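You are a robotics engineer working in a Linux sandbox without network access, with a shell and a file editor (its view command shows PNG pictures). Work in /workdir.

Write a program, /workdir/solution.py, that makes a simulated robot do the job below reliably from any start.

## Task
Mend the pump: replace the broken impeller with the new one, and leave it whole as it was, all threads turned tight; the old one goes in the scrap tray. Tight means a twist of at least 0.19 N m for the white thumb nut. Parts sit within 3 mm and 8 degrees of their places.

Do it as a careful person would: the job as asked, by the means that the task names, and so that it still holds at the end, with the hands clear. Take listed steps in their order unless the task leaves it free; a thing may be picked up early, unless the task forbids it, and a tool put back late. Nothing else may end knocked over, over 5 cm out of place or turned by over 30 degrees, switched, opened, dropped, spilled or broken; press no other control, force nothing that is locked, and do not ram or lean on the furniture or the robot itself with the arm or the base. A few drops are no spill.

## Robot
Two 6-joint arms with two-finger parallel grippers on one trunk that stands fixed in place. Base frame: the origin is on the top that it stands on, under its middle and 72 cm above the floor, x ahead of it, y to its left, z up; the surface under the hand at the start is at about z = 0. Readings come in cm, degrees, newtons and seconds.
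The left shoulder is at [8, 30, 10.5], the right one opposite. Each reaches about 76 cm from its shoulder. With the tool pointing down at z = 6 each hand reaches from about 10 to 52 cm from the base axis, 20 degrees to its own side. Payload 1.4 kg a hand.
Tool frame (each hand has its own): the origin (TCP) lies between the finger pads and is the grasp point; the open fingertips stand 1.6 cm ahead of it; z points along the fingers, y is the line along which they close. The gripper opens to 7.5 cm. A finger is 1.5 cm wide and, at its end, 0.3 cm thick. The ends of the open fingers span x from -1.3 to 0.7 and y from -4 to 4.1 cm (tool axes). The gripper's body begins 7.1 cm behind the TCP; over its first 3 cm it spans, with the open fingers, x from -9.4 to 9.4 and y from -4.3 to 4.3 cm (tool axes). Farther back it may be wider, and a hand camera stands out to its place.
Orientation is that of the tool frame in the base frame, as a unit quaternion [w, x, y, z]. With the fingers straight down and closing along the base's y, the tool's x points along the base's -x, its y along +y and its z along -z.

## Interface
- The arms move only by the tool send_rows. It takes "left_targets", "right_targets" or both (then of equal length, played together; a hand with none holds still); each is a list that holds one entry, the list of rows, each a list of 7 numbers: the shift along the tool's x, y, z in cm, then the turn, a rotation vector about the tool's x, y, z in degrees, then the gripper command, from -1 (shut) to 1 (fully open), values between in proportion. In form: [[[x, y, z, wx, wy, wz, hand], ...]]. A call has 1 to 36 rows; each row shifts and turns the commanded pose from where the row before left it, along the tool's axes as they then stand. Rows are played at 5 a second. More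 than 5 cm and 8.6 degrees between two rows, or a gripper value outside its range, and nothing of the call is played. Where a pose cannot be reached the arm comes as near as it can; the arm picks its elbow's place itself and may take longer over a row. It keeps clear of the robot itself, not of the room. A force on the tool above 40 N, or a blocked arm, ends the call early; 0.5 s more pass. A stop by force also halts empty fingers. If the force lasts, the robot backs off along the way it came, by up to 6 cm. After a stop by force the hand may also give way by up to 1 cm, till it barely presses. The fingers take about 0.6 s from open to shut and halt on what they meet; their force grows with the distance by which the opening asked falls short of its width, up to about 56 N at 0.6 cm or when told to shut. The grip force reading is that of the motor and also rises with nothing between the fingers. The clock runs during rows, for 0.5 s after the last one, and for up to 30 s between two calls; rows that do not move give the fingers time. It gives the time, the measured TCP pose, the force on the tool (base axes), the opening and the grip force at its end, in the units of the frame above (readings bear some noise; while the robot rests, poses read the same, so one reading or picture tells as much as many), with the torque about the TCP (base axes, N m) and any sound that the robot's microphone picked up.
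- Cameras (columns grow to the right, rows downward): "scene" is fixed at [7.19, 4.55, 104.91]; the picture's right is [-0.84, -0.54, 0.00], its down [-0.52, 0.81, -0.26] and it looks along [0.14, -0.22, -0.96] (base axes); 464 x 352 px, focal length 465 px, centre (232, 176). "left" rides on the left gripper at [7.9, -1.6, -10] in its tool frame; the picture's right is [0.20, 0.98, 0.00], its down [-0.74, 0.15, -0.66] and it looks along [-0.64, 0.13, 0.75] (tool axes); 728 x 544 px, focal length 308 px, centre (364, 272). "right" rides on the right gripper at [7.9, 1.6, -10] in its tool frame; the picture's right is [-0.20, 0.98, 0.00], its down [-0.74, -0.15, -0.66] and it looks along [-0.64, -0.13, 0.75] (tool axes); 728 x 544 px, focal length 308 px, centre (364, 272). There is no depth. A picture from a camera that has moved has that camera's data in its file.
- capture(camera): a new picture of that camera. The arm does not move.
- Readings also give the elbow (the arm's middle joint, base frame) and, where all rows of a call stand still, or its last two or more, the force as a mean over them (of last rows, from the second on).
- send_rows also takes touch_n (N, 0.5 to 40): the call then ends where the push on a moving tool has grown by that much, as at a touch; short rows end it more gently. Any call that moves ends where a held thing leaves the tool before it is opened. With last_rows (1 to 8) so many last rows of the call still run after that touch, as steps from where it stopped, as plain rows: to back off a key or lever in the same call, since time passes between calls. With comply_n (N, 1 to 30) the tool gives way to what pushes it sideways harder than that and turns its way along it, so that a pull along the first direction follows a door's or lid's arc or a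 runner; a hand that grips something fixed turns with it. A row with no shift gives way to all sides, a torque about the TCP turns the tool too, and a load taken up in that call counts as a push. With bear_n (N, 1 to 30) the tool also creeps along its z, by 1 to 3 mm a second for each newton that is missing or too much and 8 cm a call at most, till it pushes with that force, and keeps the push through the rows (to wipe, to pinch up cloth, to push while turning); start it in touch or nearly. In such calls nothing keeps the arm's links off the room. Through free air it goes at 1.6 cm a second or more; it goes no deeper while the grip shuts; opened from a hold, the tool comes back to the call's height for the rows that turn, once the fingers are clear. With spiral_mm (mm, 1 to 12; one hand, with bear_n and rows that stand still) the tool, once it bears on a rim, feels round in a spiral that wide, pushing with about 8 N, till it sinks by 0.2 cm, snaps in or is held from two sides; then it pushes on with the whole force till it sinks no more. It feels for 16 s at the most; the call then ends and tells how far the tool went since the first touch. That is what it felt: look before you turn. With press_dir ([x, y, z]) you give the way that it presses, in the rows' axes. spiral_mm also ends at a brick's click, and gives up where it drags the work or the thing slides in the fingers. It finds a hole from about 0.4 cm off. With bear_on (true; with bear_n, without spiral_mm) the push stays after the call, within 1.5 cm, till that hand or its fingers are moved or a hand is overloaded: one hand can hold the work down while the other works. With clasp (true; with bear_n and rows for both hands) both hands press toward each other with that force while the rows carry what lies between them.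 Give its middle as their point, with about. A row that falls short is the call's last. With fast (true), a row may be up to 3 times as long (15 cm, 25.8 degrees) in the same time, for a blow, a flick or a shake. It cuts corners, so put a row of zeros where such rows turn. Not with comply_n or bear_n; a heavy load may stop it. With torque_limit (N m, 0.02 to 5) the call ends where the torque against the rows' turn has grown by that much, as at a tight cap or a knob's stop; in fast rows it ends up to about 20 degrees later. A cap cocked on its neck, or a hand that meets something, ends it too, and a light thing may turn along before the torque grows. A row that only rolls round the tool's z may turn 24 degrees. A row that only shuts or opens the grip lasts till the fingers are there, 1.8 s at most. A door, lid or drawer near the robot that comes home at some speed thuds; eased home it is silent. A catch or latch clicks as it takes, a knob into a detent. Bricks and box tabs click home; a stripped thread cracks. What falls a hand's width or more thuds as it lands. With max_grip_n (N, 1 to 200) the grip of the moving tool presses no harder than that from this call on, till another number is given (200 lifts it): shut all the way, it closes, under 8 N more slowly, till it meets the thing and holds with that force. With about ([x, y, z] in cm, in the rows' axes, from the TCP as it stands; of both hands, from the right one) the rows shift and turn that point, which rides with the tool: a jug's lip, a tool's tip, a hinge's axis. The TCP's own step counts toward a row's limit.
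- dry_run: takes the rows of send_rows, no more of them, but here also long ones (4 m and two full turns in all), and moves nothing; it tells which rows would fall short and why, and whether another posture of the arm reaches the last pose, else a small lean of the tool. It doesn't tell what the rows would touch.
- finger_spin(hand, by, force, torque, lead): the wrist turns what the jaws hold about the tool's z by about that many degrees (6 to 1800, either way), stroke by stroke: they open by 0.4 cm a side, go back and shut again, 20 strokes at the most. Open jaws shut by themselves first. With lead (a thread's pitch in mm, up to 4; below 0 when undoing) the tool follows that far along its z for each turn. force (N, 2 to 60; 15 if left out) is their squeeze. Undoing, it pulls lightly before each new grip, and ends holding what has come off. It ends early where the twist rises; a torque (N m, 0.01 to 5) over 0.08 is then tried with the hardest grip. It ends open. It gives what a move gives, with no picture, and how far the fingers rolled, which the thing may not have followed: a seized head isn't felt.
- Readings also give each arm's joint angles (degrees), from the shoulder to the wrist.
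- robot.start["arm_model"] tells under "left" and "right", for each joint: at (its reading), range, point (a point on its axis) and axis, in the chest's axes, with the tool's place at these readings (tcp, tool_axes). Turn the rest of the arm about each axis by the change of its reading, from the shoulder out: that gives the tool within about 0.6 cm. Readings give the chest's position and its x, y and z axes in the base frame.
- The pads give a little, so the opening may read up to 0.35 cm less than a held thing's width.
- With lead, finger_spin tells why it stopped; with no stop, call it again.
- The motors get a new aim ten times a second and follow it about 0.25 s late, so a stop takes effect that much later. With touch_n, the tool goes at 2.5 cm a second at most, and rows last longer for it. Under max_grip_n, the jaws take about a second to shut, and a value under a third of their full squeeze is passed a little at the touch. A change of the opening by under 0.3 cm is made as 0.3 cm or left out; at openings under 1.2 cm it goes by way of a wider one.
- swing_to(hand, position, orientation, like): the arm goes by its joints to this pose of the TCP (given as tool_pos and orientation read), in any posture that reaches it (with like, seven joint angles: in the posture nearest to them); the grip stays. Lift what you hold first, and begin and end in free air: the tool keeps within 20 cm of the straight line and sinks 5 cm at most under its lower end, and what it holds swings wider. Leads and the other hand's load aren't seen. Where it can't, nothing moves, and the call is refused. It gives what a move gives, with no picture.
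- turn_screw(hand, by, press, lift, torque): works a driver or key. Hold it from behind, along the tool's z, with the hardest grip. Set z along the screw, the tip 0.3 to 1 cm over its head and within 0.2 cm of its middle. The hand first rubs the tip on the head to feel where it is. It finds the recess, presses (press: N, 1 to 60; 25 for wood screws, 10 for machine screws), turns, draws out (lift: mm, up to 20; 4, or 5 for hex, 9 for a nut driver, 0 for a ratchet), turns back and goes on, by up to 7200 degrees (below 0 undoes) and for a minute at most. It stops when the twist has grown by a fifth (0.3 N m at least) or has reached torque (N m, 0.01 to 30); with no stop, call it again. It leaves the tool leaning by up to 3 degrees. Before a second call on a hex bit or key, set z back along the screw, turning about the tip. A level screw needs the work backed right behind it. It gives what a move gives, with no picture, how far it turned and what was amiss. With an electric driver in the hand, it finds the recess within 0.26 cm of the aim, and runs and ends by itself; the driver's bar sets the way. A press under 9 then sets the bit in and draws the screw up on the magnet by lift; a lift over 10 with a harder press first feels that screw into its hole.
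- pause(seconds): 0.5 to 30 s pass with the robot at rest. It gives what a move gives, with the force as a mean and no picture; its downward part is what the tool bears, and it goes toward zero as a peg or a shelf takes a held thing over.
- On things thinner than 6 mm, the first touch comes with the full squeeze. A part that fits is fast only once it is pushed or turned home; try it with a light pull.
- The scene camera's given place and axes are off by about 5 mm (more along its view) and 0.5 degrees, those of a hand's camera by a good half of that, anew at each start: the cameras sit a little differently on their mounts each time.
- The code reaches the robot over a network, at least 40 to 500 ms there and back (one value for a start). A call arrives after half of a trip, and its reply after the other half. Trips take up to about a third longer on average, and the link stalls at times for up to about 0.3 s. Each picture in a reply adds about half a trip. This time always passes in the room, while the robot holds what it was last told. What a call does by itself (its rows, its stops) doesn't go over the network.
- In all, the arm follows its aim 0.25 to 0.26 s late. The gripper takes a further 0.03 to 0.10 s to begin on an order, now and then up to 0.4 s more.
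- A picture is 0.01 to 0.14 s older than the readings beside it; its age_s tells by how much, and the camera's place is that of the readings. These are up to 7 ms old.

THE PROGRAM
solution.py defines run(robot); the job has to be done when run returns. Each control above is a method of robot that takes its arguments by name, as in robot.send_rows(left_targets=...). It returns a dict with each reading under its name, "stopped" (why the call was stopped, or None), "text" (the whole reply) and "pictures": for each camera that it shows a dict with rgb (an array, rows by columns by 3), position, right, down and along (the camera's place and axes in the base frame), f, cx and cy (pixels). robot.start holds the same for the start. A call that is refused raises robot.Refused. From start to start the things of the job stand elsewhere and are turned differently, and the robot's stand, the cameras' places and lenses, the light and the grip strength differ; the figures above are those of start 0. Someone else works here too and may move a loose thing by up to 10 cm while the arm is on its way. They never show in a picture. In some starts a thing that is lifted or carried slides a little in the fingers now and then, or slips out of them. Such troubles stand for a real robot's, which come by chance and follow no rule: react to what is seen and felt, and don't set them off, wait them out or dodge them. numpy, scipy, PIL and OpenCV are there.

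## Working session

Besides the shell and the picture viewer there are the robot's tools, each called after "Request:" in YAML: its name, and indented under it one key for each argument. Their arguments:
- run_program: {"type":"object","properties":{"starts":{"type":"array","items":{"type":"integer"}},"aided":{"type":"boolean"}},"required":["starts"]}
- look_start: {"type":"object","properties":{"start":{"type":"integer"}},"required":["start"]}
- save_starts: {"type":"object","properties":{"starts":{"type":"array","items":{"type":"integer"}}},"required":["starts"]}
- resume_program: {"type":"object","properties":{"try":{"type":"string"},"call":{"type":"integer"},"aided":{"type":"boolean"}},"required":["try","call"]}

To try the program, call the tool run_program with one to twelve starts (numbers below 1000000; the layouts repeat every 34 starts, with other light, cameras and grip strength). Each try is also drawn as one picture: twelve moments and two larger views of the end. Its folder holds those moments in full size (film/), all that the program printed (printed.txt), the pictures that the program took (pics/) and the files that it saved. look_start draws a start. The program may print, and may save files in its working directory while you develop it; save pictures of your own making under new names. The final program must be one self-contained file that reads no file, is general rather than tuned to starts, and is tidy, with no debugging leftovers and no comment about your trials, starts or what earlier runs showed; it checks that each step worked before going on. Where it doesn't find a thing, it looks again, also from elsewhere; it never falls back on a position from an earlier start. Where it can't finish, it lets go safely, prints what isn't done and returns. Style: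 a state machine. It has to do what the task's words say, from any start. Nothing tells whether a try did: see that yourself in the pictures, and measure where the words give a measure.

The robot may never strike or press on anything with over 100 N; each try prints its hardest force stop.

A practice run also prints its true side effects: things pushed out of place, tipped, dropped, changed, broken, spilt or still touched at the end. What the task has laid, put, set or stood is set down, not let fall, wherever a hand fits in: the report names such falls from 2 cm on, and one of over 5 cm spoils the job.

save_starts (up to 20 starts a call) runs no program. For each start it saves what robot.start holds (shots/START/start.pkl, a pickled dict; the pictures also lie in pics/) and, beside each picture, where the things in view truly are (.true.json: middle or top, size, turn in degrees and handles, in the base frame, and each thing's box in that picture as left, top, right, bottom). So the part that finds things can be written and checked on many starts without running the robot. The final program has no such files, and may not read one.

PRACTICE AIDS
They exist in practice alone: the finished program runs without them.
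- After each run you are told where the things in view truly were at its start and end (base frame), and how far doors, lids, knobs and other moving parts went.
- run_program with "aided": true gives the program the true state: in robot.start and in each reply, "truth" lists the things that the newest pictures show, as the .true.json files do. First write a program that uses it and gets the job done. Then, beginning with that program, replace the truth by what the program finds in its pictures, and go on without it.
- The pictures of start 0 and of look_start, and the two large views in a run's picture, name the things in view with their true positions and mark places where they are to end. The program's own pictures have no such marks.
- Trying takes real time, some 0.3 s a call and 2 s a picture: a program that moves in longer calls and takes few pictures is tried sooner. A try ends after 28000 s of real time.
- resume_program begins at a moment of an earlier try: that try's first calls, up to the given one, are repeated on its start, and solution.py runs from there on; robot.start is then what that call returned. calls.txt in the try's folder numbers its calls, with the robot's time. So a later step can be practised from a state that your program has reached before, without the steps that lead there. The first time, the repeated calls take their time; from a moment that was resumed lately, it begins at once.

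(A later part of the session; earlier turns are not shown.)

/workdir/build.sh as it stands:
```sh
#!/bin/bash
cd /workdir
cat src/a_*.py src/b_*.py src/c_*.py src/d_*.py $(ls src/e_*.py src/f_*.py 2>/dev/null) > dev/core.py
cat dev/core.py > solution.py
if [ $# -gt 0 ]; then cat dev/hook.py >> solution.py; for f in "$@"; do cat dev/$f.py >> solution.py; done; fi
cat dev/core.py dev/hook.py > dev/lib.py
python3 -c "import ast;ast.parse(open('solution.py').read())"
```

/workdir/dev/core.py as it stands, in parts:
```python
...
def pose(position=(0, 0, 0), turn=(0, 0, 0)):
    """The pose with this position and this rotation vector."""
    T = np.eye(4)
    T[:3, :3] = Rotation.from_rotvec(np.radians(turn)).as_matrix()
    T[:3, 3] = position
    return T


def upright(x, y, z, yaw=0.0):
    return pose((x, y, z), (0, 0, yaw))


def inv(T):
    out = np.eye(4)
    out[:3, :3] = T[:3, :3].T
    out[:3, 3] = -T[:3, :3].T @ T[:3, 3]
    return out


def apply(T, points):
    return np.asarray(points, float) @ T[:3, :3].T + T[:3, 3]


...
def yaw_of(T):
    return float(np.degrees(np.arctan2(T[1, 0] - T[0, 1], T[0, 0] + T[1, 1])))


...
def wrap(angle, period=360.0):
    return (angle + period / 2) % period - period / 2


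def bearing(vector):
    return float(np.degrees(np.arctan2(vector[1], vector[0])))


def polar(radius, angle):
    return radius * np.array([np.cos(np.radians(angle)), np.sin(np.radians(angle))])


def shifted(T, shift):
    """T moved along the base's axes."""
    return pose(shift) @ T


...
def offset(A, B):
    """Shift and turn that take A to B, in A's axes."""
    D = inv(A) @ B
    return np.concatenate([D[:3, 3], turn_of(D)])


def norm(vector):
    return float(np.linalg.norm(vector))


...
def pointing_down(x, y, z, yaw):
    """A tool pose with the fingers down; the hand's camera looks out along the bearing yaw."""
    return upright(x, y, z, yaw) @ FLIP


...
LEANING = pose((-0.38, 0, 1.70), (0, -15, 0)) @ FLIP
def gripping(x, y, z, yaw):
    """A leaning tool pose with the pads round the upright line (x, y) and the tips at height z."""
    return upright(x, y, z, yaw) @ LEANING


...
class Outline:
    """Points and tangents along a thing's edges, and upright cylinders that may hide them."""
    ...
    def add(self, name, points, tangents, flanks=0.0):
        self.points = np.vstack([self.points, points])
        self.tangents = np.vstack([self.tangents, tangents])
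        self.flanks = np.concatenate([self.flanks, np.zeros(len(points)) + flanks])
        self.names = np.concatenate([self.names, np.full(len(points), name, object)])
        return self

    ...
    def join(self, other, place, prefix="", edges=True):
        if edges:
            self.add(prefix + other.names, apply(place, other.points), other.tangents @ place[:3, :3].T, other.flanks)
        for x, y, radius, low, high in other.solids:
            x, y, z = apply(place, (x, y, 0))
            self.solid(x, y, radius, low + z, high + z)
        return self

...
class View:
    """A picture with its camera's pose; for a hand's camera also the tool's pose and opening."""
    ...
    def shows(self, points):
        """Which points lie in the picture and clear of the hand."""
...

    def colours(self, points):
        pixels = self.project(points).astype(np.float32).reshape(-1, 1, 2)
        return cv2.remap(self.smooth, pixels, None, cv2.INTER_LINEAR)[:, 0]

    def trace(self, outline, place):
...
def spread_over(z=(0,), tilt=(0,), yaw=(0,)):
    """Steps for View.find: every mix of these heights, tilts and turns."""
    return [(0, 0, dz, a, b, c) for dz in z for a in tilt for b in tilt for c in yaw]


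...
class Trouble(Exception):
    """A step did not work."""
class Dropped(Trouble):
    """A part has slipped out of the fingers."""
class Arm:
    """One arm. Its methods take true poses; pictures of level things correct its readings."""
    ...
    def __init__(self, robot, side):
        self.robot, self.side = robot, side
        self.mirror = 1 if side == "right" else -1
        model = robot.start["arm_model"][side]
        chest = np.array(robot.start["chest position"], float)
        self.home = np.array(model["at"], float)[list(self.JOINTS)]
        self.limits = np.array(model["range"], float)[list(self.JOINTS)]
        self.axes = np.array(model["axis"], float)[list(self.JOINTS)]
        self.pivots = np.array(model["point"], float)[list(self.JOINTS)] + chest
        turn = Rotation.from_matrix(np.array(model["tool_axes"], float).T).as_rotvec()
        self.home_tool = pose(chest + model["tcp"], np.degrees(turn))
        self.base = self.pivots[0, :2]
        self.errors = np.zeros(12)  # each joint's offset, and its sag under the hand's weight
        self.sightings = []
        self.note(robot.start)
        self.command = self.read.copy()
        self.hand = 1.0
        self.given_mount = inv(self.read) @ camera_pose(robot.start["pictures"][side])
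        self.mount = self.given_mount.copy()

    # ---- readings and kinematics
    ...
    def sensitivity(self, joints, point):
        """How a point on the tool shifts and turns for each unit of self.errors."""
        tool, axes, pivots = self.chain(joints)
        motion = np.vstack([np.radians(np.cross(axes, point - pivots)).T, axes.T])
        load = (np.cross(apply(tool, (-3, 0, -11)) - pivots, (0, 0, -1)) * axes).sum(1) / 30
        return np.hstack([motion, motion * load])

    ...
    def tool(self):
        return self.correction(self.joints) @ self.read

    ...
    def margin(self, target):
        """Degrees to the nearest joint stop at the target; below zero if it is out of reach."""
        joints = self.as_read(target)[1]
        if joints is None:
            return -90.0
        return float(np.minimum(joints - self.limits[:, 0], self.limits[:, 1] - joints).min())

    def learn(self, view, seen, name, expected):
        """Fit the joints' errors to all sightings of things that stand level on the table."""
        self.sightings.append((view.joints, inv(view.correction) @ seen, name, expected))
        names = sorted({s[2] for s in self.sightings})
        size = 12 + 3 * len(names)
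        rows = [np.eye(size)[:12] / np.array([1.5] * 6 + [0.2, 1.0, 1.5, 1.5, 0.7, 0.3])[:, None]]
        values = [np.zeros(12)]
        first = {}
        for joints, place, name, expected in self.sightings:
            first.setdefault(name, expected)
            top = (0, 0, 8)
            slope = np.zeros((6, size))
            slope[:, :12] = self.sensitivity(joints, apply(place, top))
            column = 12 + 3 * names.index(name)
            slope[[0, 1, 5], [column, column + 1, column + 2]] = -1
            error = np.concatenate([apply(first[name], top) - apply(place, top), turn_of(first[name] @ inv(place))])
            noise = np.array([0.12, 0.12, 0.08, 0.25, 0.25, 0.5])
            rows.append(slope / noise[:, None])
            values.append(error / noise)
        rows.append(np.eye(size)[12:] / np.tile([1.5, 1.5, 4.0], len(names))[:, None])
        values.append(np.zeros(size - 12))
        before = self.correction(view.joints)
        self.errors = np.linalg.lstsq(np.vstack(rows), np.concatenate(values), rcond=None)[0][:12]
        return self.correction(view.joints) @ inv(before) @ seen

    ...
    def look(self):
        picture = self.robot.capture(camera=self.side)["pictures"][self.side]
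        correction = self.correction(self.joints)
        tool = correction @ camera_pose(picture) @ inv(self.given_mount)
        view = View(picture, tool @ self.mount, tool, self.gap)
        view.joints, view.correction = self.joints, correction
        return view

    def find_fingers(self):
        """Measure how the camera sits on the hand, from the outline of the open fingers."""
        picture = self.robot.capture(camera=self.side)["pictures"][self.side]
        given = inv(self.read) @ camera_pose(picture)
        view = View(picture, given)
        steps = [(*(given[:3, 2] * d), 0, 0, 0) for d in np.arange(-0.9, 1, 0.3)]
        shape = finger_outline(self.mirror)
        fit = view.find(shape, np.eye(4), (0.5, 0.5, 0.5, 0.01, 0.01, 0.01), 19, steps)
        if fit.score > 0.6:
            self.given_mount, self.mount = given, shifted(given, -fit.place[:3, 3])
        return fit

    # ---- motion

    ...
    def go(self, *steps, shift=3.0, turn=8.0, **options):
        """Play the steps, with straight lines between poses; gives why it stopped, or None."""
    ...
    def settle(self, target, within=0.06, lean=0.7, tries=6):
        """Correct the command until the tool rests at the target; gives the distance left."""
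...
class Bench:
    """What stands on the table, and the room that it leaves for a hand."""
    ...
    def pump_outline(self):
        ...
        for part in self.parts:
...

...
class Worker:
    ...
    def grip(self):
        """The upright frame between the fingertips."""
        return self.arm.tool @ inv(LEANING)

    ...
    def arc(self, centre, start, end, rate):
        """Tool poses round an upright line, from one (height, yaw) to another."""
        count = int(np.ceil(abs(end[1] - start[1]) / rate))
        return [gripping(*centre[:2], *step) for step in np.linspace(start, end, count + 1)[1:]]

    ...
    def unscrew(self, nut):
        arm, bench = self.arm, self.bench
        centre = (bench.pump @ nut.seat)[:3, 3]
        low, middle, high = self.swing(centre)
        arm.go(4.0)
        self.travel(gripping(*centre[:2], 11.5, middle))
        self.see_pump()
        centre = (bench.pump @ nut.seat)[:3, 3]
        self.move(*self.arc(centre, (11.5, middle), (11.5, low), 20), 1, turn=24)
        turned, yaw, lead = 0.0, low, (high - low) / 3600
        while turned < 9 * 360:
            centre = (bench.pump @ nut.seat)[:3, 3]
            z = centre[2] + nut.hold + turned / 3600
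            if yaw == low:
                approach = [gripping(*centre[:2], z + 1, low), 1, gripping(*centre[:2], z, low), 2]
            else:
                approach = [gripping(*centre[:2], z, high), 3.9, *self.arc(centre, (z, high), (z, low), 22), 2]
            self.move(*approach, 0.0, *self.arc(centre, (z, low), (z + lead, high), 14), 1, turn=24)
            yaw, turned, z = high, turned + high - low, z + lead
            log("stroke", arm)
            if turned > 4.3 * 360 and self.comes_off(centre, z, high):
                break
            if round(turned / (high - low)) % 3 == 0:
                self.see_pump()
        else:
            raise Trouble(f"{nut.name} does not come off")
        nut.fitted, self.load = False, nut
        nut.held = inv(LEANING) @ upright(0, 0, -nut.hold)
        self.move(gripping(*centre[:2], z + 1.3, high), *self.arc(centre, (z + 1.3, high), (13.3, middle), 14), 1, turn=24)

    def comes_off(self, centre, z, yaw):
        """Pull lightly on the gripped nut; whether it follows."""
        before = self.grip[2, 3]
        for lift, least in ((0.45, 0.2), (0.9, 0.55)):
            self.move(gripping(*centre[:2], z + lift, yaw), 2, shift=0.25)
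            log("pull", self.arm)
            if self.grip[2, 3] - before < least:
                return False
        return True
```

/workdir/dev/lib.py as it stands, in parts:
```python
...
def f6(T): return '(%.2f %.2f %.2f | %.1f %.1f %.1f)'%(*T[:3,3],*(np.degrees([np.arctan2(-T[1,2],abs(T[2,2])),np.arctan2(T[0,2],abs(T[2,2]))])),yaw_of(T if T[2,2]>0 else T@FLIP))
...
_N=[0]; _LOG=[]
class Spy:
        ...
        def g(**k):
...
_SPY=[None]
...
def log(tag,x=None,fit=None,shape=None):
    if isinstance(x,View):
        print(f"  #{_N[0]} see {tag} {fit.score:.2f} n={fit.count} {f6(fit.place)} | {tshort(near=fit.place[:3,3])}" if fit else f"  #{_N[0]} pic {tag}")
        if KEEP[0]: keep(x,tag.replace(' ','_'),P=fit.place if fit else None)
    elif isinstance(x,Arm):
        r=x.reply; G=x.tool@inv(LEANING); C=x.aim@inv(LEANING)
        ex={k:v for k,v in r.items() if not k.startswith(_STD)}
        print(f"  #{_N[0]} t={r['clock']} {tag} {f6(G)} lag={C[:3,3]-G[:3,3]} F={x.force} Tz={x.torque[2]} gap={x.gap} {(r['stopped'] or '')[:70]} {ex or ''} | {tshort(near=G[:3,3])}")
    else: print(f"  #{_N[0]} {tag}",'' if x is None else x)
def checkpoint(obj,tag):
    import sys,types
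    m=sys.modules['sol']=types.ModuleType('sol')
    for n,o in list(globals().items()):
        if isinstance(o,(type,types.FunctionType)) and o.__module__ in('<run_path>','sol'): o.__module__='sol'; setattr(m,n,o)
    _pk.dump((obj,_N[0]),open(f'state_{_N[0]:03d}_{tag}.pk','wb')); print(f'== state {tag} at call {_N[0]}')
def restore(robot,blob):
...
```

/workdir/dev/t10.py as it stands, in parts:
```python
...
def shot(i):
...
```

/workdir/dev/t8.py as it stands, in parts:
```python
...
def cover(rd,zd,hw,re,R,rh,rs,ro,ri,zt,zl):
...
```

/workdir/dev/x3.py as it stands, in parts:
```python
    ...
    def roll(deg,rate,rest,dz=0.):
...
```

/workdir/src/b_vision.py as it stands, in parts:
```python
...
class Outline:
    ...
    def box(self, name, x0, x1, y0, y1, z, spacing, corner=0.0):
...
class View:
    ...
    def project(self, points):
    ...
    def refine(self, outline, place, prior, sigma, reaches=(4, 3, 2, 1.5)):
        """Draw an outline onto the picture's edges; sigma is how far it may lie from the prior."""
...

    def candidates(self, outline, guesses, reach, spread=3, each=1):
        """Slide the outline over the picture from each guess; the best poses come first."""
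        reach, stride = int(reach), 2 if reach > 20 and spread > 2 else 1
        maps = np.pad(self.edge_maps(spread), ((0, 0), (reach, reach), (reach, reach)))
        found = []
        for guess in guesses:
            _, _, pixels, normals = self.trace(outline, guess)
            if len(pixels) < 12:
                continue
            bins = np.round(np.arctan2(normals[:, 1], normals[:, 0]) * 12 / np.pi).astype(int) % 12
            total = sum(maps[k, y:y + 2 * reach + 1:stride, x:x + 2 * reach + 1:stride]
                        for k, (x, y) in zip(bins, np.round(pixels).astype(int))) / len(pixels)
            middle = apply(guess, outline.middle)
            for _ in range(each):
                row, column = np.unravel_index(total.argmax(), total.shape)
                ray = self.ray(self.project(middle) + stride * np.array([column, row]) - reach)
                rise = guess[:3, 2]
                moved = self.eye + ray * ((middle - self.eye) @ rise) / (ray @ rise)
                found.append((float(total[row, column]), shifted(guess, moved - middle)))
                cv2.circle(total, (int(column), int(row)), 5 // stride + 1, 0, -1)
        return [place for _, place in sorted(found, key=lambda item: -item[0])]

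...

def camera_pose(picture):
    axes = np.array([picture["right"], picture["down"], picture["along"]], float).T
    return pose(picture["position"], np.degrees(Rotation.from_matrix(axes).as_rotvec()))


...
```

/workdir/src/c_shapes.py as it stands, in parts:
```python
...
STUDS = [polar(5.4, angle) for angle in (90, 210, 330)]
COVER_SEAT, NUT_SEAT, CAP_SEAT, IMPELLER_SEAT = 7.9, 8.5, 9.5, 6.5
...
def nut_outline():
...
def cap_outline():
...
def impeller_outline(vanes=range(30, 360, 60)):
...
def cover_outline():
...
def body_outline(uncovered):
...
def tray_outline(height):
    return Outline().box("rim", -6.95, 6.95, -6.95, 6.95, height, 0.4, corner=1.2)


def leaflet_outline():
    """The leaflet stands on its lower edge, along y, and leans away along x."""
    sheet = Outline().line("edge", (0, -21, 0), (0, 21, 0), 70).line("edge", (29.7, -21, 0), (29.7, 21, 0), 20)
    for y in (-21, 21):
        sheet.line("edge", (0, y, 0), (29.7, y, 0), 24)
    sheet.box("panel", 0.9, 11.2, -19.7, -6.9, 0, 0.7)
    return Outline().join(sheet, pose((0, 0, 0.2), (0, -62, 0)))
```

View /tmp/m.png

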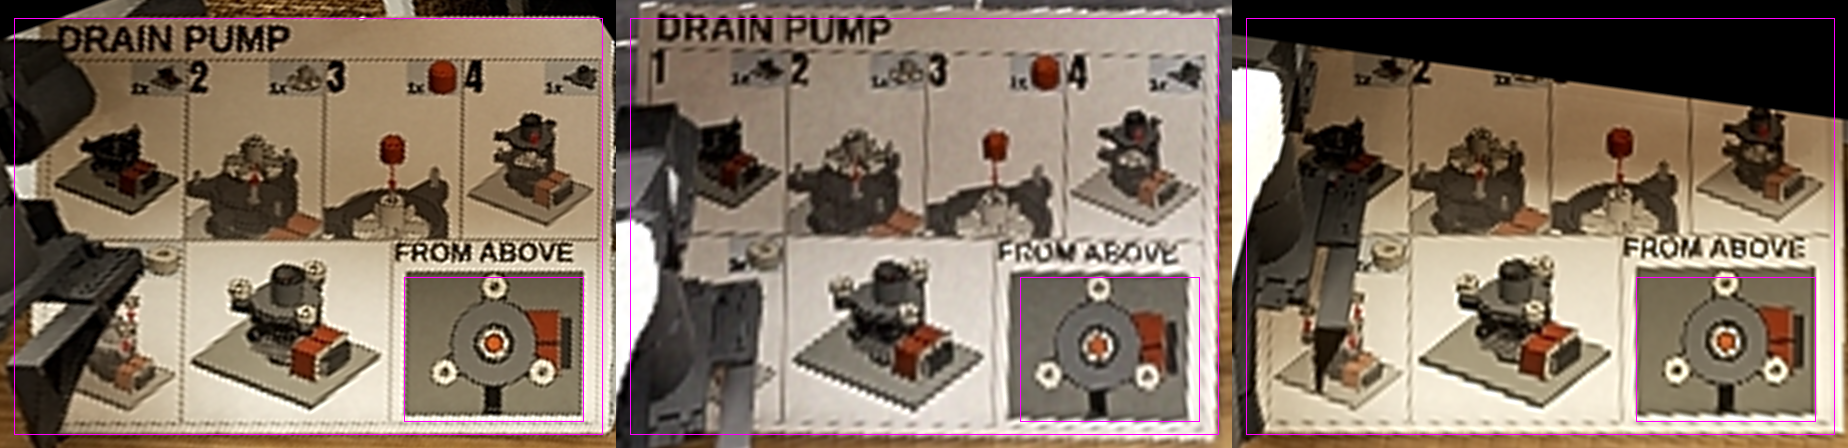

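```bash
cd /workdir; python3 - <<'E'
s=open('src/c_shapes.py').read()
s=s.replace('''    sheet.box("panel", 0.9, 11.2, -19.7, -6.9, 0, 0.7)
''','''    sheet.box("panel", 1.5, 11.8, -19.7, -6.9, 0, 0.6)
''')
open('src/c_shapes.py','w').write(s)
s=open('src/b_vision.py').read()
s=s.replace('''    def candidates(self, outline, guesses, reach, spread=3, each=1):''','''    def candidates(self, outline, guesses, reach, spread=3, each=1, least=12):''')
s=s.replace('''np.round(pixels).astype(int))) / len(pixels)''','''np.round(pixels).astype(int))) / max(len(pixels), least)''')
s=s.replace('''

def camera_pose(picture):''','''
    def hunt(self, outline, spots, spacing, z, yaws, sigma, tries=10, each=1):
        """Fits of an upright outline anywhere near the spots, at any of the yaws; the best come first."""
        guesses = [upright(*spot, z, yaw) for spot in spots for yaw in yaws]
        nearest = min(norm(self.eye - (*spot, z)) for spot in spots)
        reach = min(0.6 * spacing * self.f / nearest, 60)
        starts = self.candidates(outline, guesses, reach, each=each, least=0.45 * len(outline.points))[:tries]
        return sorted((self.refine(outline, start, start, sigma) for start in starts), key=lambda fit: -fit.support)


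def grid(xs, ys, spacing):
    return [np.array([x, y]) for x in np.arange(xs[0], xs[1] + 0.1, spacing)
            for y in np.arange(ys[0], ys[1] + 0.1, spacing)]


def camera_pose(picture):''')
open('src/b_vision.py','w').write(s)
E
./build.sh; cat > dev/t12.py <<'E'
from t10 import *
import time
def is_red(c): return (c[...,0]>1.55*c[...,1])&(c[...,0]>1.45*c[...,2])&(c[...,2]>0.62*c[...,1])&(c[...,0]>60)
def is_blue(c): return (c[...,2]>1.2*c[...,0])&(c[...,1]>1.1*c[...,0])&(c[...,2]>80)
def find_tray(view,test,height):
    step=.5; xs,ys=np.arange(0,55,step),np.arange(-62,62,step)
    P=np.stack(np.meshgrid(xs,ys,[height*.6],indexing='ij'),-1).reshape(len(xs),len(ys),3)
    mask=test(cv2.remap(view.smooth,view.project(P).astype(np.float32),None,cv2.INTER_LINEAR))
    total=cv2.blur(mask.astype(np.float32),(25,25)); k=np.unravel_index(total.argmax(),total.shape)
    spot=P[k][:2]
    fits=view.hunt(tray_outline(height),[spot],8,0,range(0,90,6),(1,1,.2,.3,.3,4),6)
    return fits[0],total.max()
for i in range(36):
    v,T=shot(i); b=Bench(); t=time.time()
    fs=v.hunt(b.pump_outline(),grid((12,44),(-32,32),8),8,0,range(0,360,10),(1,1,.5,.7,.7,4),12); f=fs[0]
    o=[g for g in fs if norm(offset(f.place,g.place)[:2])>1.5 or abs(offset(f.place,g.place)[5])>10]
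    e=offset(T['drain pump body'],f.place); s=f"{i} pump {f.score:.2f} {f.support:.2f}/{o[0].support if o else 0:.2f} {e[[0,1,5]].round(1)} {time.time()-t:.1f}s"; t=time.time()
    f=v.hunt(leaflet_outline(),grid((38,62),(-30,30),6),6,0,range(-24,25,3),(1,1,.3,.5,.5,3),8)[0]
    e=offset(T['pump leaflet']@upright(0,0,0,90)@upright(-9.65,0,0),f.place); s+=f" leaf {f.score:.2f} {e[[0,1,5]].round(1)} {time.time()-t:.1f}s"
    for n,c,h in (('scrap tray',is_red,2.5),('blue spares tray',is_blue,1.2)):
        f,m=find_tray(v,c,h); e=offset(T[n],f.place) if n in T else np.zeros(6); s+=f" {n[:4]} {m:.2f} {f.score:.2f} {norm(e[:2]):.1f} {wrap(e[5],90):.0f}"
    print(s)
E
python3 dev/t12.py
```

```text
0 pump 0.69 0.55/0.39 [ 0.4  1.3 -0.1] 4.0s leaf 0.64 [1.3 1.6 0.7] 0.6s scra 0.49 0.54 1.4 -0 blue 0.78 1.00 1.3 -0
1 pump 0.71 0.54/0.37 [ 0.1  1.4 -0.2] 4.1s leaf 0.89 [1.4 0.9 0.2] 0.6s scra 0.38 0.60 1.3 1 blue 0.74 0.79 1.1 1
2 pump 0.77 0.58/0.41 [-0.7  0.4 -0.6] 4.3s leaf 0.83 [0.3 1.5 0.4] 0.6s scra 0.88 0.76 0.8 -0 blue 0.81 0.81 0.7 -0
3 pump 0.77 0.64/0.44 [-0.6  0.   0.8] 4.2s leaf 0.89 [0.  1.4 0.1] 0.7s scra 0.86 0.83 0.8 1 blue 0.81 0.88 0.7 -0
4 pump 0.72 0.57/0.40 [-0.1  0.4 -0. ] 4.0s leaf 0.68 [ 0.9 -0.2 -0. ] 0.7s scra 0.45 0.89 0.8 0 blue 0.51 0.65 0.2 1
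5 pump 0.76 0.60/0.41 [-0.   0.6  0.2] 4.3s leaf 0.86 [0.3 0.9 0.2] 0.6s scra 0.89 0.96 0.8 -0 blue 0.73 0.85 0.2 -1
6 pump 0.83 0.65/0.45 [-0.7  0.6  0.8] 4.6s leaf 0.88 [-0.1  1.6  0.5] 0.7s scra 0.84 0.65 1.3 0 blue 0.81 0.96 1.0 1
7 pump 0.78 0.61/0.42 [-0.7  0.   0.3] 4.0s leaf 0.67 [0.5 1.5 0.5] 0.6s scra 0.15 0.38 0.6 0 blue 0.82 1.00 0.5 0
8 pump 0.75 0.60/0.47 [ 0.2 -0.8  0.3] 4.2s leaf 0.81 [-0.3  0.3 -0.2] 0.6s scra 0.59 0.88 0.9 0 blue 0.63 0.60 1.5 -1
9 pump 0.79 0.64/0.47 [-1.2  1.9  0.1] 4.3s leaf 0.73 [ 2.9  0.9 -0.5] 0.6s scra 0.48 0.54 9.3 -16 blue 0.83 0.98 2.5 -0
10 pump 0.76 0.60/0.41 [ 0.4  0.3 -0.4] 4.2s leaf 0.90 [0.2 0.7 0.2] 0.6s scra 0.79 0.62 0.7 -1 blue 0.76 0.79 0.4 -0
11 pump 0.76 0.59/0.40 [0.  0.6 0.5] 4.1s leaf 0.64 [0.8 0.  0.8] 0.5s scra 0.28 0.49 0.8 -1 blue 0.81 0.90 0.4 1
12 pump 0.81 0.67/0.51 [-0.6 -0.7 -0.1] 4.1s leaf 0.74 [-0.5  2.  -0.3] 0.6s scra 0.88 0.88 1.8 0 blue 0.74 0.74 1.4 0
13 pump 0.76 0.63/0.44 [ 0.3 -0.1  0. ] 4.0s leaf 0.69 [-0.1  0.4  0.1] 0.6s scra 0.15 0.43 5.6 -9 blue 0.83 0.93 0.3 -0
14 pump 0.75 0.58/0.41 [-0.3 -0.2 -0.9] 4.3s leaf 0.87 [-0.2  0.8 -1.2] 0.6s scra 0.90 0.72 1.0 -0 blue 0.79 0.79 0.2 -0
15 pump 0.78 0.64/0.47 [-1.4  0.7  0.6] 4.1s leaf 0.72 [0.9 2.4 0.7] 0.6s scra 0.75 0.51 2.1 0 blue 0.81 0.79 1.6 1
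16 pump 0.77 0.64/0.45 [-0.8 -0.4 -0.1] 4.3s leaf 0.64 [0.1 1.6 0.3] 0.7s scra 0.60 0.74 1.0 0 blue 0.80 1.00 1.1 1
17 pump 0.79 0.64/0.46 [-0.2 -1.3 -0.1] 4.2s leaf 0.73 [-1.3  1.5 -0.3] 0.7s scra 0.77 0.99 1.7 1 blue 0.56 0.66 1.2 0
18 pump 0.77 0.62/0.44 [ 0.9  0.8 -0.4] 3.9s leaf 0.87 [ 1.2  0.6 -0.6] 0.6s scra 0.63 0.65 1.1 -0 blue 0.81 0.94 1.1 0
19 pump 0.75 0.58/0.40 [0.5 0.2 0.2] 3.8s leaf 0.84 [ 1.7 -0.  -0.7] 0.6s scra 0.47 0.68 1.0 0 blue 0.79 0.89 0.9 -0
20 pump 0.75 0.62/0.44 [ 0.7 -0.2  0.2] 4.1s leaf 0.62 [-0.2  1.4  0.2] 0.6s scra 0.60 0.58 0.6 0 blue 0.82 0.88 0.7 0
21 pump 0.74 0.56/0.40 [0.2 0.1 0.1] 4.0s leaf 0.64 [-0.5 -0.3 -0.4] 0.6s scra 0.14 0.39 4.5 -5 blue 0.76 0.77 0.6 -1
22 pump 0.83 0.66/0.50 [-0.4 -0.1  0.4] 4.0s leaf 0.76 [ 0.1  1.3 -0.2] 0.6s scra 0.61 0.61 0.6 1 blue 0.80 0.99 0.5 0
23 pump 0.85 0.65/0.46 [-0.5  1.3 -0. ] 4.0s leaf 0.77 [0.7 1.3 0. ] 0.6s scra 0.34 0.43 1.7 0 blue 0.82 0.95 1.2 0
24 pump 0.80 0.65/0.44 [ 0.8 -0.3 -0.9] 3.9s leaf 0.85 [-0.3 -0.2 -1.1] 0.6s scra 0.91 0.87 1.1 0 blue 0.74 0.92 0.6 -1
25 pump 0.77 0.61/0.42 [ 0.2 -1.5  0.3] 3.8s leaf 0.69 [-1.4  0.6  0.1] 0.6s scra 0.20 0.46 3.1 10 blue 0.80 1.00 1.6 -1
26 pump 0.71 0.54/0.37 [0.2 0.7 0.2] 4.1s leaf 0.84 [-0.1  0.1 -0.4] 0.6s scra 0.87 1.00 0.7 -0 blue 0.43 0.65 0.8 -1
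27 pump 0.75 0.61/0.44 [0.4 0.8 0.2] 3.9s leaf 0.90 [ 1.   1.  -0.1] 0.6s scra 0.88 0.78 0.8 -0 blue 0.75 0.81 0.9 1
28 pump 0.68 0.53/0.41 [ 0.4 -0.6  0.2] 3.8s leaf 0.81 [ 0.4 -0.1  0. ] 0.6s scra 0.89 0.94 0.9 1 blue 0.74 0.87 0.4 0
29 pump 0.76 0.60/0.41 [-0.7 -0.5 -0. ] 3.9s leaf 0.86 [-0.5  1.6 -0.2] 0.6s scra 0.83 0.64 1.5 0 blue 0.72 0.84 1.0 0
30 pump 0.81 0.64/0.45 [-1.   0.7 -0.7] 3.9s leaf 0.83 [-0.4  1.7 -0.1] 0.6s scra 0.79 0.79 1.8 -1 blue 0.54 0.57 1.4 0
31 pump 0.79 0.64/0.44 [ 0.3  0.2 -0. ] 3.9s leaf 0.89 [0.  0.6 0.1] 0.6s scra 0.87 0.79 0.2 -0 blue 0.74 0.95 0.4 0
32 pump 0.62 0.45/0.34 [ 0.1 -0.4 -0.2] 3.8s leaf 0.73 [-0.2  0.2 -0.3] 0.5s scra 0.26 0.59 1.9 -1 blue 0.79 0.88 0.4 -1
33 pump 0.85 0.69/0.49 [ 0.2 -0.1 -0.1] 3.7s leaf 0.63 [-0.1 -0.   0. ] 0.5s scra 0.20 0.47 3.9 33 blue 0.74 1.00 0.2 -0
34 pump 0.79 0.65/0.47 [ 0.4 -0.1 -0.6] 3.6s leaf 0.72 [ 0.9 -0.2  0.2] 0.6s scra 0.54 0.97 0.8 -0 blue 0.29 0.42 2.3 -16
35 pump 0.71 0.57/0.40 [ 0.2 -0.7 -0.3] 4.1s leaf 0.85 [-0.8  0.5  0.2] 0.6s scra 0.76 0.58 1.0 0 blue 0.74 0.84 1.0 0
```

```bash
cd /workdir
python3 - <<'E'
import pickle,numpy as np
from scipy.spatial.transform import Rotation as R
for i in range(0,36,3):
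    s=pickle.load(open(f'/workdir/shots/{i}/start.pkl','rb'))
    print(i,*[(s[k+'_tool_pos'],R.from_quat(np.roll(s[k+'_orientation'],-1)).as_matrix()[:,2].round(2).tolist(),s[k+'_joint angles'][-1]) for k in ('left','right')])
print(s['arm_model']['left']['range'])
E
cat runs/014_start3/calls.txt | sed -n '1,4p;150,158p' | cut -c1-200
```

```text
0 ([39.6, 29.99, 10.8], [0.83, 0.01, -0.55], 0.7) ([39.96, -29.66, 13.07], [0.01, 0.01, -1.0], 0.7)
3 ([30.1, 24.06, 12.98], [0.01, -0.01, -1.0], 10.9) ([39.94, -29.6, 13.06], [0.01, 0.01, -1.0], 0.8)
6 ([30.16, 24.13, 13.0], [0.01, -0.01, -1.0], 11.0) ([39.97, -29.69, 13.08], [0.01, 0.01, -1.0], 0.8)
9 ([30.08, 24.12, 14.45], [0.0, -0.01, -1.0], 11.0) ([39.96, -29.66, 13.06], [0.01, 0.01, -1.0], 0.8)
12 ([30.54, 29.7, 13.15], [0.83, -0.01, -0.55], 0.7) ([39.95, -29.66, 13.07], [0.01, 0.01, -1.0], 0.7)
15 ([30.58, 29.66, 13.32], [0.84, -0.01, -0.55], 0.8) ([39.96, -29.75, 13.07], [0.01, 0.01, -1.0], -0.3)
18 ([30.51, 29.68, 12.64], [0.83, -0.01, -0.55], 0.8) ([39.9, -29.67, 13.09], [0.01, 0.01, -1.0], 0.6)
21 ([30.59, 29.68, 13.45], [0.84, -0.01, -0.55], 0.9) ([39.73, -29.59, 12.99], [-0.01, 0.01, -1.0], 0.8)
24 ([30.1, 24.15, 12.98], [0.01, -0.01, -1.0], 10.8) ([39.98, -29.71, 13.07], [0.01, 0.01, -1.0], 0.7)
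27 ([30.1, 24.17, 12.98], [0.01, -0.01, -1.0], 10.8) ([39.95, -29.68, 13.07], [0.01, 0.01, -1.0], 0.8)
30 ([39.92, 29.62, 13.02], [0.01, -0.01, -1.0], 0.8) ([39.95, -29.65, 13.05], [0.01, 0.01, -1.0], 0.7)
33 ([30.48, 29.65, 12.6], [0.83, -0.01, -0.55], 0.8) ([39.94, -29.68, 13.04], [0.01, 0.01, -1.0], 0.0)
[[-148.0, 173.0], [-88.0, 118.0], [0.0, 0.0], [2.0, 175.0], [-88.0, 88.0], [2.0, 178.0], [-118.0, 118.0]]
1 2.4 s send_rows
2 2.6 s capture
3 7.0 s send_rows
4 7.3 s capture
150 419.3 s send_rows
151 420.7 s send_rows
152 422.0 s send_rows
153 422.1 s capture
154 426.6 s send_rows
155 426.8 s capture
156 430.1 s send_rows
157 431.4 s send_rows
158 433.0 s send_rows
```

```bash
cd /workdir; mkdir -p old; cp -r src old/src_ctx1; rm src/e_job.py
cat > build.sh <<'E'
#!/bin/bash
# ./build.sh            -> final solution.py (log lines stripped)
# ./build.sh x1 x2 ...  -> dev solution.py (core + hook + dev files)
cd /workdir
cat src/*.py > dev/core.py
cat dev/core.py dev/hook.py > dev/lib.py
if [ $# -gt 0 ]; then cat dev/lib.py > solution.py; for f in "$@"; do cat dev/$f.py >> solution.py; done
else grep -vE '^\s*log\(' dev/core.py | python3 -c "import sys;print(sys.stdin.read().rstrip())" > solution.py; fi
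python3 -c "import ast;ast.parse(open('solution.py').read())"
E
python3 - <<'E'
s=open('src/d_arm.py').read()
s=s.replace('''        self.given_mount = inv(self.read) @ camera_pose(robot.start["pictures"][side])
        self.mount = self.given_mount.copy()
''','''        self.given_mount = self.mount = None  # the camera on the hand: as told, and as measured
''')
s=s.replace('''        """Measure how the camera sits on the hand, from the outline of the open fingers."""''','''        """Measure how the camera sits on the hand, from the open fingers' outline; whether that worked."""''')
s=s.replace('''        if fit.score > 0.6:
            self.given_mount, self.mount = given, shifted(given, -fit.place[:3, 3])
        return fit
''','''        self.given_mount, self.mount = given, shifted(given, -fit.place[:3, 3])
        log("fingers", (round(fit.score, 2), fit.place[:3, 3]))
        return fit.score > 0.75
''')
s=s.replace('''    def learn(self, view, seen, name, expected):
        """Fit the joints' errors to all sightings of things that stand level on the table."""
        self.sightings.append((view.joints, inv(view.correction) @ seen, name, expected))
''','''    def learn(self, view, seen, name, expected):
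        """Fit the joints' errors to all sightings of level things; gives the seen pose, corrected."""
        self.sightings.append((view.joints, inv(view.correction) @ seen, name, expected))
''')
s=s.replace('''            top = (0, 0, 8)
            slope = np.zeros((6, size))
            slope[:, :12] = self.sensitivity(joints, apply(place, top))
''','''            slope = np.zeros((6, size))
            slope[:, :12] = self.sensitivity(joints, place[:3, 3])
''')
s=s.replace('''apply(first[name], top) - apply(place, top), turn''','''(first[name] - place)[:3, 3], turn''')
open('src/d_arm.py','w').write(s)

s=open('src/b_vision.py').read()
s=s.replace('''    def colours(self, points):
        pixels = self.project(points).astype(np.float32).reshape(-1, 1, 2)
        return cv2.remap(self.smooth, pixels, None, cv2.INTER_LINEAR)[:, 0]
''','''    def hues(self, points):
        """The logarithms of red to green and of blue to green at a list or grid of points."""
        pixels = self.project(points).astype(np.float32)
        colours = np.log(cv2.remap(self.smooth, pixels.reshape(len(pixels), -1, 2), None, cv2.INTER_LINEAR) + 10)
        return (colours[..., ::2] - colours[..., 1:2]).reshape(pixels.shape)
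''')
open('src/b_vision.py','w').write(s)
s=open('src/c_shapes.py').read()
s=s.replace('''    return Outline().box("rim", -6.95, 6.95, -6.95, 6.95, height, 0.4, corner=1.2)''','''    return Outline(height).box("rim", -6.95, 6.95, -6.95, 6.95, height, 0.4, corner=1.2)''')
open('src/c_shapes.py','w').write(s)
E
cat > src/e_bench.py <<'E'
# ---------------------------------------------------------------- the bench

class Part:
    """A loose part: its looks, how it is gripped and fitted, and where it is."""

    def __init__(self, name, outline, seat, radius, height, width, hold, entry, period):
        self.name, self.outline = name, outline
        self.seat = seat      # its pose in the pump
        self.radius, self.height = radius, height
        self.width = width    # of the piece that the fingers grip
        self.hold = hold      # the height of the fingertips over its foot
        self.entry = entry    # how far over its seat it meets its stud or shaft
        self.period = period  # the turn after which it fits again
        self.fitted = False
        self.berth = None     # the spot on the table that is kept free for it
        self.place = None     # its pose while it lies on the bench
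        self.held = None      # its pose in the tool's axes while it is carried


class Tray:
    """A square tray, known by its colour."""

    FLOOR = 0.4

    def __init__(self, name, height, coloured):
        self.name, self.outline, self.coloured = name, tray_outline(height), coloured
        self.place = None

    def find(self, view):
        """Look for the tray in a picture of the whole table."""
        spots = np.stack(np.meshgrid(np.arange(0, 55, 0.5), np.arange(-62, 62, 0.5), [1.0]), -1)[:, :, 0]
        share = cv2.blur(self.coloured(*view.hues(spots).transpose(2, 0, 1)).astype(np.float32), (25, 25))
        spot = spots.reshape(-1, 3)[share.argmax(), :2]
        fit = view.hunt(self.outline, [spot], 8, 0, range(0, 90, 6), (1, 1, 0.2, 0.3, 0.3, 4), 6)[0]
        log(self.name, (round(share.max(), 2), round(fit.score, 2), f6(fit.place)))
        if share.max() > 0.5 and fit.score > 0.55 and norm(fit.place[:2, 3] - spot) < 5:
            self.place = upright(*fit.place[:2, 3], 0, yaw_of(fit.place))


def is_red(red, blue):
    return (red > 0.25) & (red + blue > 0.3)


def is_blue(red, blue):
    return (blue > 0.06) & (blue - red > 0.25)


def hand_points():
    """Points on the outside of the hand, its camera and its wrist, in the tool's axes."""
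    body = [(x, y, -7.1) for x in np.linspace(-9.4, 3, 5) for y in (-4.5, 0, 4.5)]
    camera = [(x, y, z) for x, z in ((6, -8), (9.5, -8.4), (11, -10.5), (8, -13)) for y in (-3.7, 0, 3.7)]
    wrist = [(-9, y, -14) for y in (-4, 0, 4)]
    return np.array(body + camera + wrist, float)


class Bench:
    """What stands on the table, and the room that it leaves for a hand."""

    HAND = hand_points()

    def __init__(self):
        self.pump = self.leaflet = None
        self.scrap = Tray("scrap tray", 2.5, is_red)
        self.spares = Tray("spares tray", 1.2, is_blue)
        self.nuts = [Part(f"thumb nut {k + 1}", nut_outline(), upright(*stud, NUT_SEAT),
                          radius=1.3, height=1.5, width=2.4, hold=0.3, entry=0.8, period=30)
                     for k, stud in enumerate(STUDS)]
        self.cover = Part("cover", cover_outline(), upright(0, 0, COVER_SEAT),
                          radius=6.4, height=4.2, width=3.4, hold=1.3, entry=1.4, period=360)
        self.cap = Part("cap", cap_outline(), upright(0, 0, CAP_SEAT),
                        radius=0.9, height=1.5, width=1.6, hold=0.3, entry=0.8, period=360)
        self.old, self.new = (Part(name, impeller_outline(vanes), upright(0, 0, IMPELLER_SEAT),
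                                   radius=2.9, height=3.0, width=1.65, hold=1.6, entry=3.8, period=60)
                              for name, vanes in (("old impeller", ()), ("new impeller", range(30, 360, 60))))
        self.parts = [*self.nuts, self.cover, self.cap, self.old, self.new]
        for part in self.parts:
            part.fitted = part is not self.new

    def pump_outline(self):
        shape = body_outline(not self.cover.fitted)
        for part in self.parts:
            if part.fitted:
                shape.join(part.outline, part.seat, part.name + " ", part is self.cover or part in self.nuts)
        return shape

    def find_pump(self, view):
        """Look for the pump in a picture of the whole table."""
        fit = view.hunt(self.pump_outline(), grid((12, 44), (-32, 32), 8), 8, 0, range(0, 360, 10),
                        (1, 1, 0.5, 0.7, 0.7, 4), 12)[0]
        log("scene pump", (round(fit.score, 2), f6(fit.place)))
        if fit.score > 0.55:
            self.pump = upright(*fit.place[:2, 3], 0, yaw_of(fit.place))

    def find_leaflet(self, view):
        fit = view.hunt(leaflet_outline(), grid((38, 62), (-30, 30), 6), 6, 0, range(-24, 25, 3),
                        (1, 1, 0.3, 0.5, 0.5, 3), 8)[0]
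        log("scene leaflet", (round(fit.score, 2), f6(fit.place)))
        if fit.score > 0.5:
            self.leaflet = upright(*fit.place[:2, 3], 0, yaw_of(fit.place))

    def headroom(self, tool):
        """How far the hand's body stays from the pump, the leaflet, the mast and the arms' feet."""
        points = apply(tool, self.HAND)
        flat, height = points[:, :2], points[:, 2]
        pump = self.pump[:2, 3]
        towers = [((0, 0), 2.2, 100), ((0, 0), 5, 8), ((6, -30), 5, 14), ((6, 30), 5, 14),
                  (pump, 2.0, 12.1), (pump, 6.8, 10), (pump, 8.8, 7.5)]
        gaps = [np.maximum(np.linalg.norm(flat - foot, axis=1) - radius, height - top) for foot, radius, top in towers]
        x, y, _ = apply(inv(self.leaflet), points).T
        gaps.append(np.maximum(0.47 * height - 0.88 * x, np.abs(y) - 21) - 0.5)
        return float(np.min(gaps))

    def elbow_room(self, spot, ignore=None):
        """How far a spot on the table lies from everything that stands there or is to lie there."""
        point = (*spot, 0)
        gaps = [norm(spot) - 6, outside_box(self.leaflet @ pose((10, 0, 0)), point, 10, 21),
                outside_box(self.pump, point, 8.5, 7.5)]
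        gaps += [outside_box(tray.place, point, 7, 7) for tray in (self.scrap, self.spares)]
        gaps += [outside_box(upright(6, y, 0), point, 6, 11) for y in (-30, 30)]
        for part in self.parts:
            taken = part.berth if part.place is None else part.place[:2, 3]
            if taken is not None and part is not ignore:
                gaps.append(norm(spot - taken) - part.radius)
        return min(gaps)

    def passing_height(self, spot):
        """The height at which fingertips, or the foot of what they hold, pass over a spot."""
        top = 13.0 if self.cover.fitted else 12.0
        return float(np.interp(norm(spot - self.pump[:2, 3]), (13, 19), (top, 6.0)))


def outside_box(place, point, half_x, half_y):
    x, y, _ = np.abs(apply(inv(place), point)) - (half_x, half_y, 0)
    return norm(np.maximum((x, y), 0)) + min(max(x, y), 0)


def levelled(place, height):
    """The upright pose with the same turn and the same point at this height."""
    x, y, z = apply(place, (0, 0, height))
    return upright(x, y, z - height, yaw_of(place))


def stands_out(view, part, place):
    """Whether the part's colour, at this pose, differs from that of the ground round it."""
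    hues = []
    for radius, z in ((min(0.6 * part.radius, 3), 0.5 if part.radius > 2 else part.height), (part.radius + 1.5, 0)):
        points = apply(place, [(*polar(radius, angle), z) for angle in range(0, 360, 15)])
        points = points[view.shows(points)]
        if len(points) < 5:
            return False
        hues.append(np.median(view.hues(points), 0))
    log("   hues", hues)
    return norm(hues[0] - hues[1]) > 0.1


E
cat > src/f_worker.py <<'E'
# ---------------------------------------------------------------- handling

class Worker:
    """An arm at the bench: it finds, picks up, carries, sets down and fits the parts."""

    ROLLS = (0, 20, -20, 40, -40, 60, -60, 80, -80, 100, -100)
    TIGHT = 0.37  # N m as read; the wrist's own friction is about 0.07 of it

    def __init__(self, arm, bench):
        self.arm, self.bench = arm, bench
        self.load = None

    # ---- getting about

    @property
    def grip(self):
        """The upright frame between the fingertips."""
        return self.arm.tool @ inv(LEANING)

    def outward(self, spot):
        return bearing(np.asarray(spot)[:2] - self.arm.base)

    def is_free(self, tool):
        return self.bench.headroom(tool) > 1.0 and self.arm.margin(tool) > 4

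    def can_reach(self, spot, heights, yaw):
        return all(self.is_free(gripping(*spot[:2], z, yaw)) for z in heights)

    def best_yaw(self, spot, heights, rolls=ROLLS):
        yaws = (self.outward(spot) + roll for roll in rolls)
        return next((yaw for yaw in yaws if self.can_reach(spot, heights, yaw)), None)

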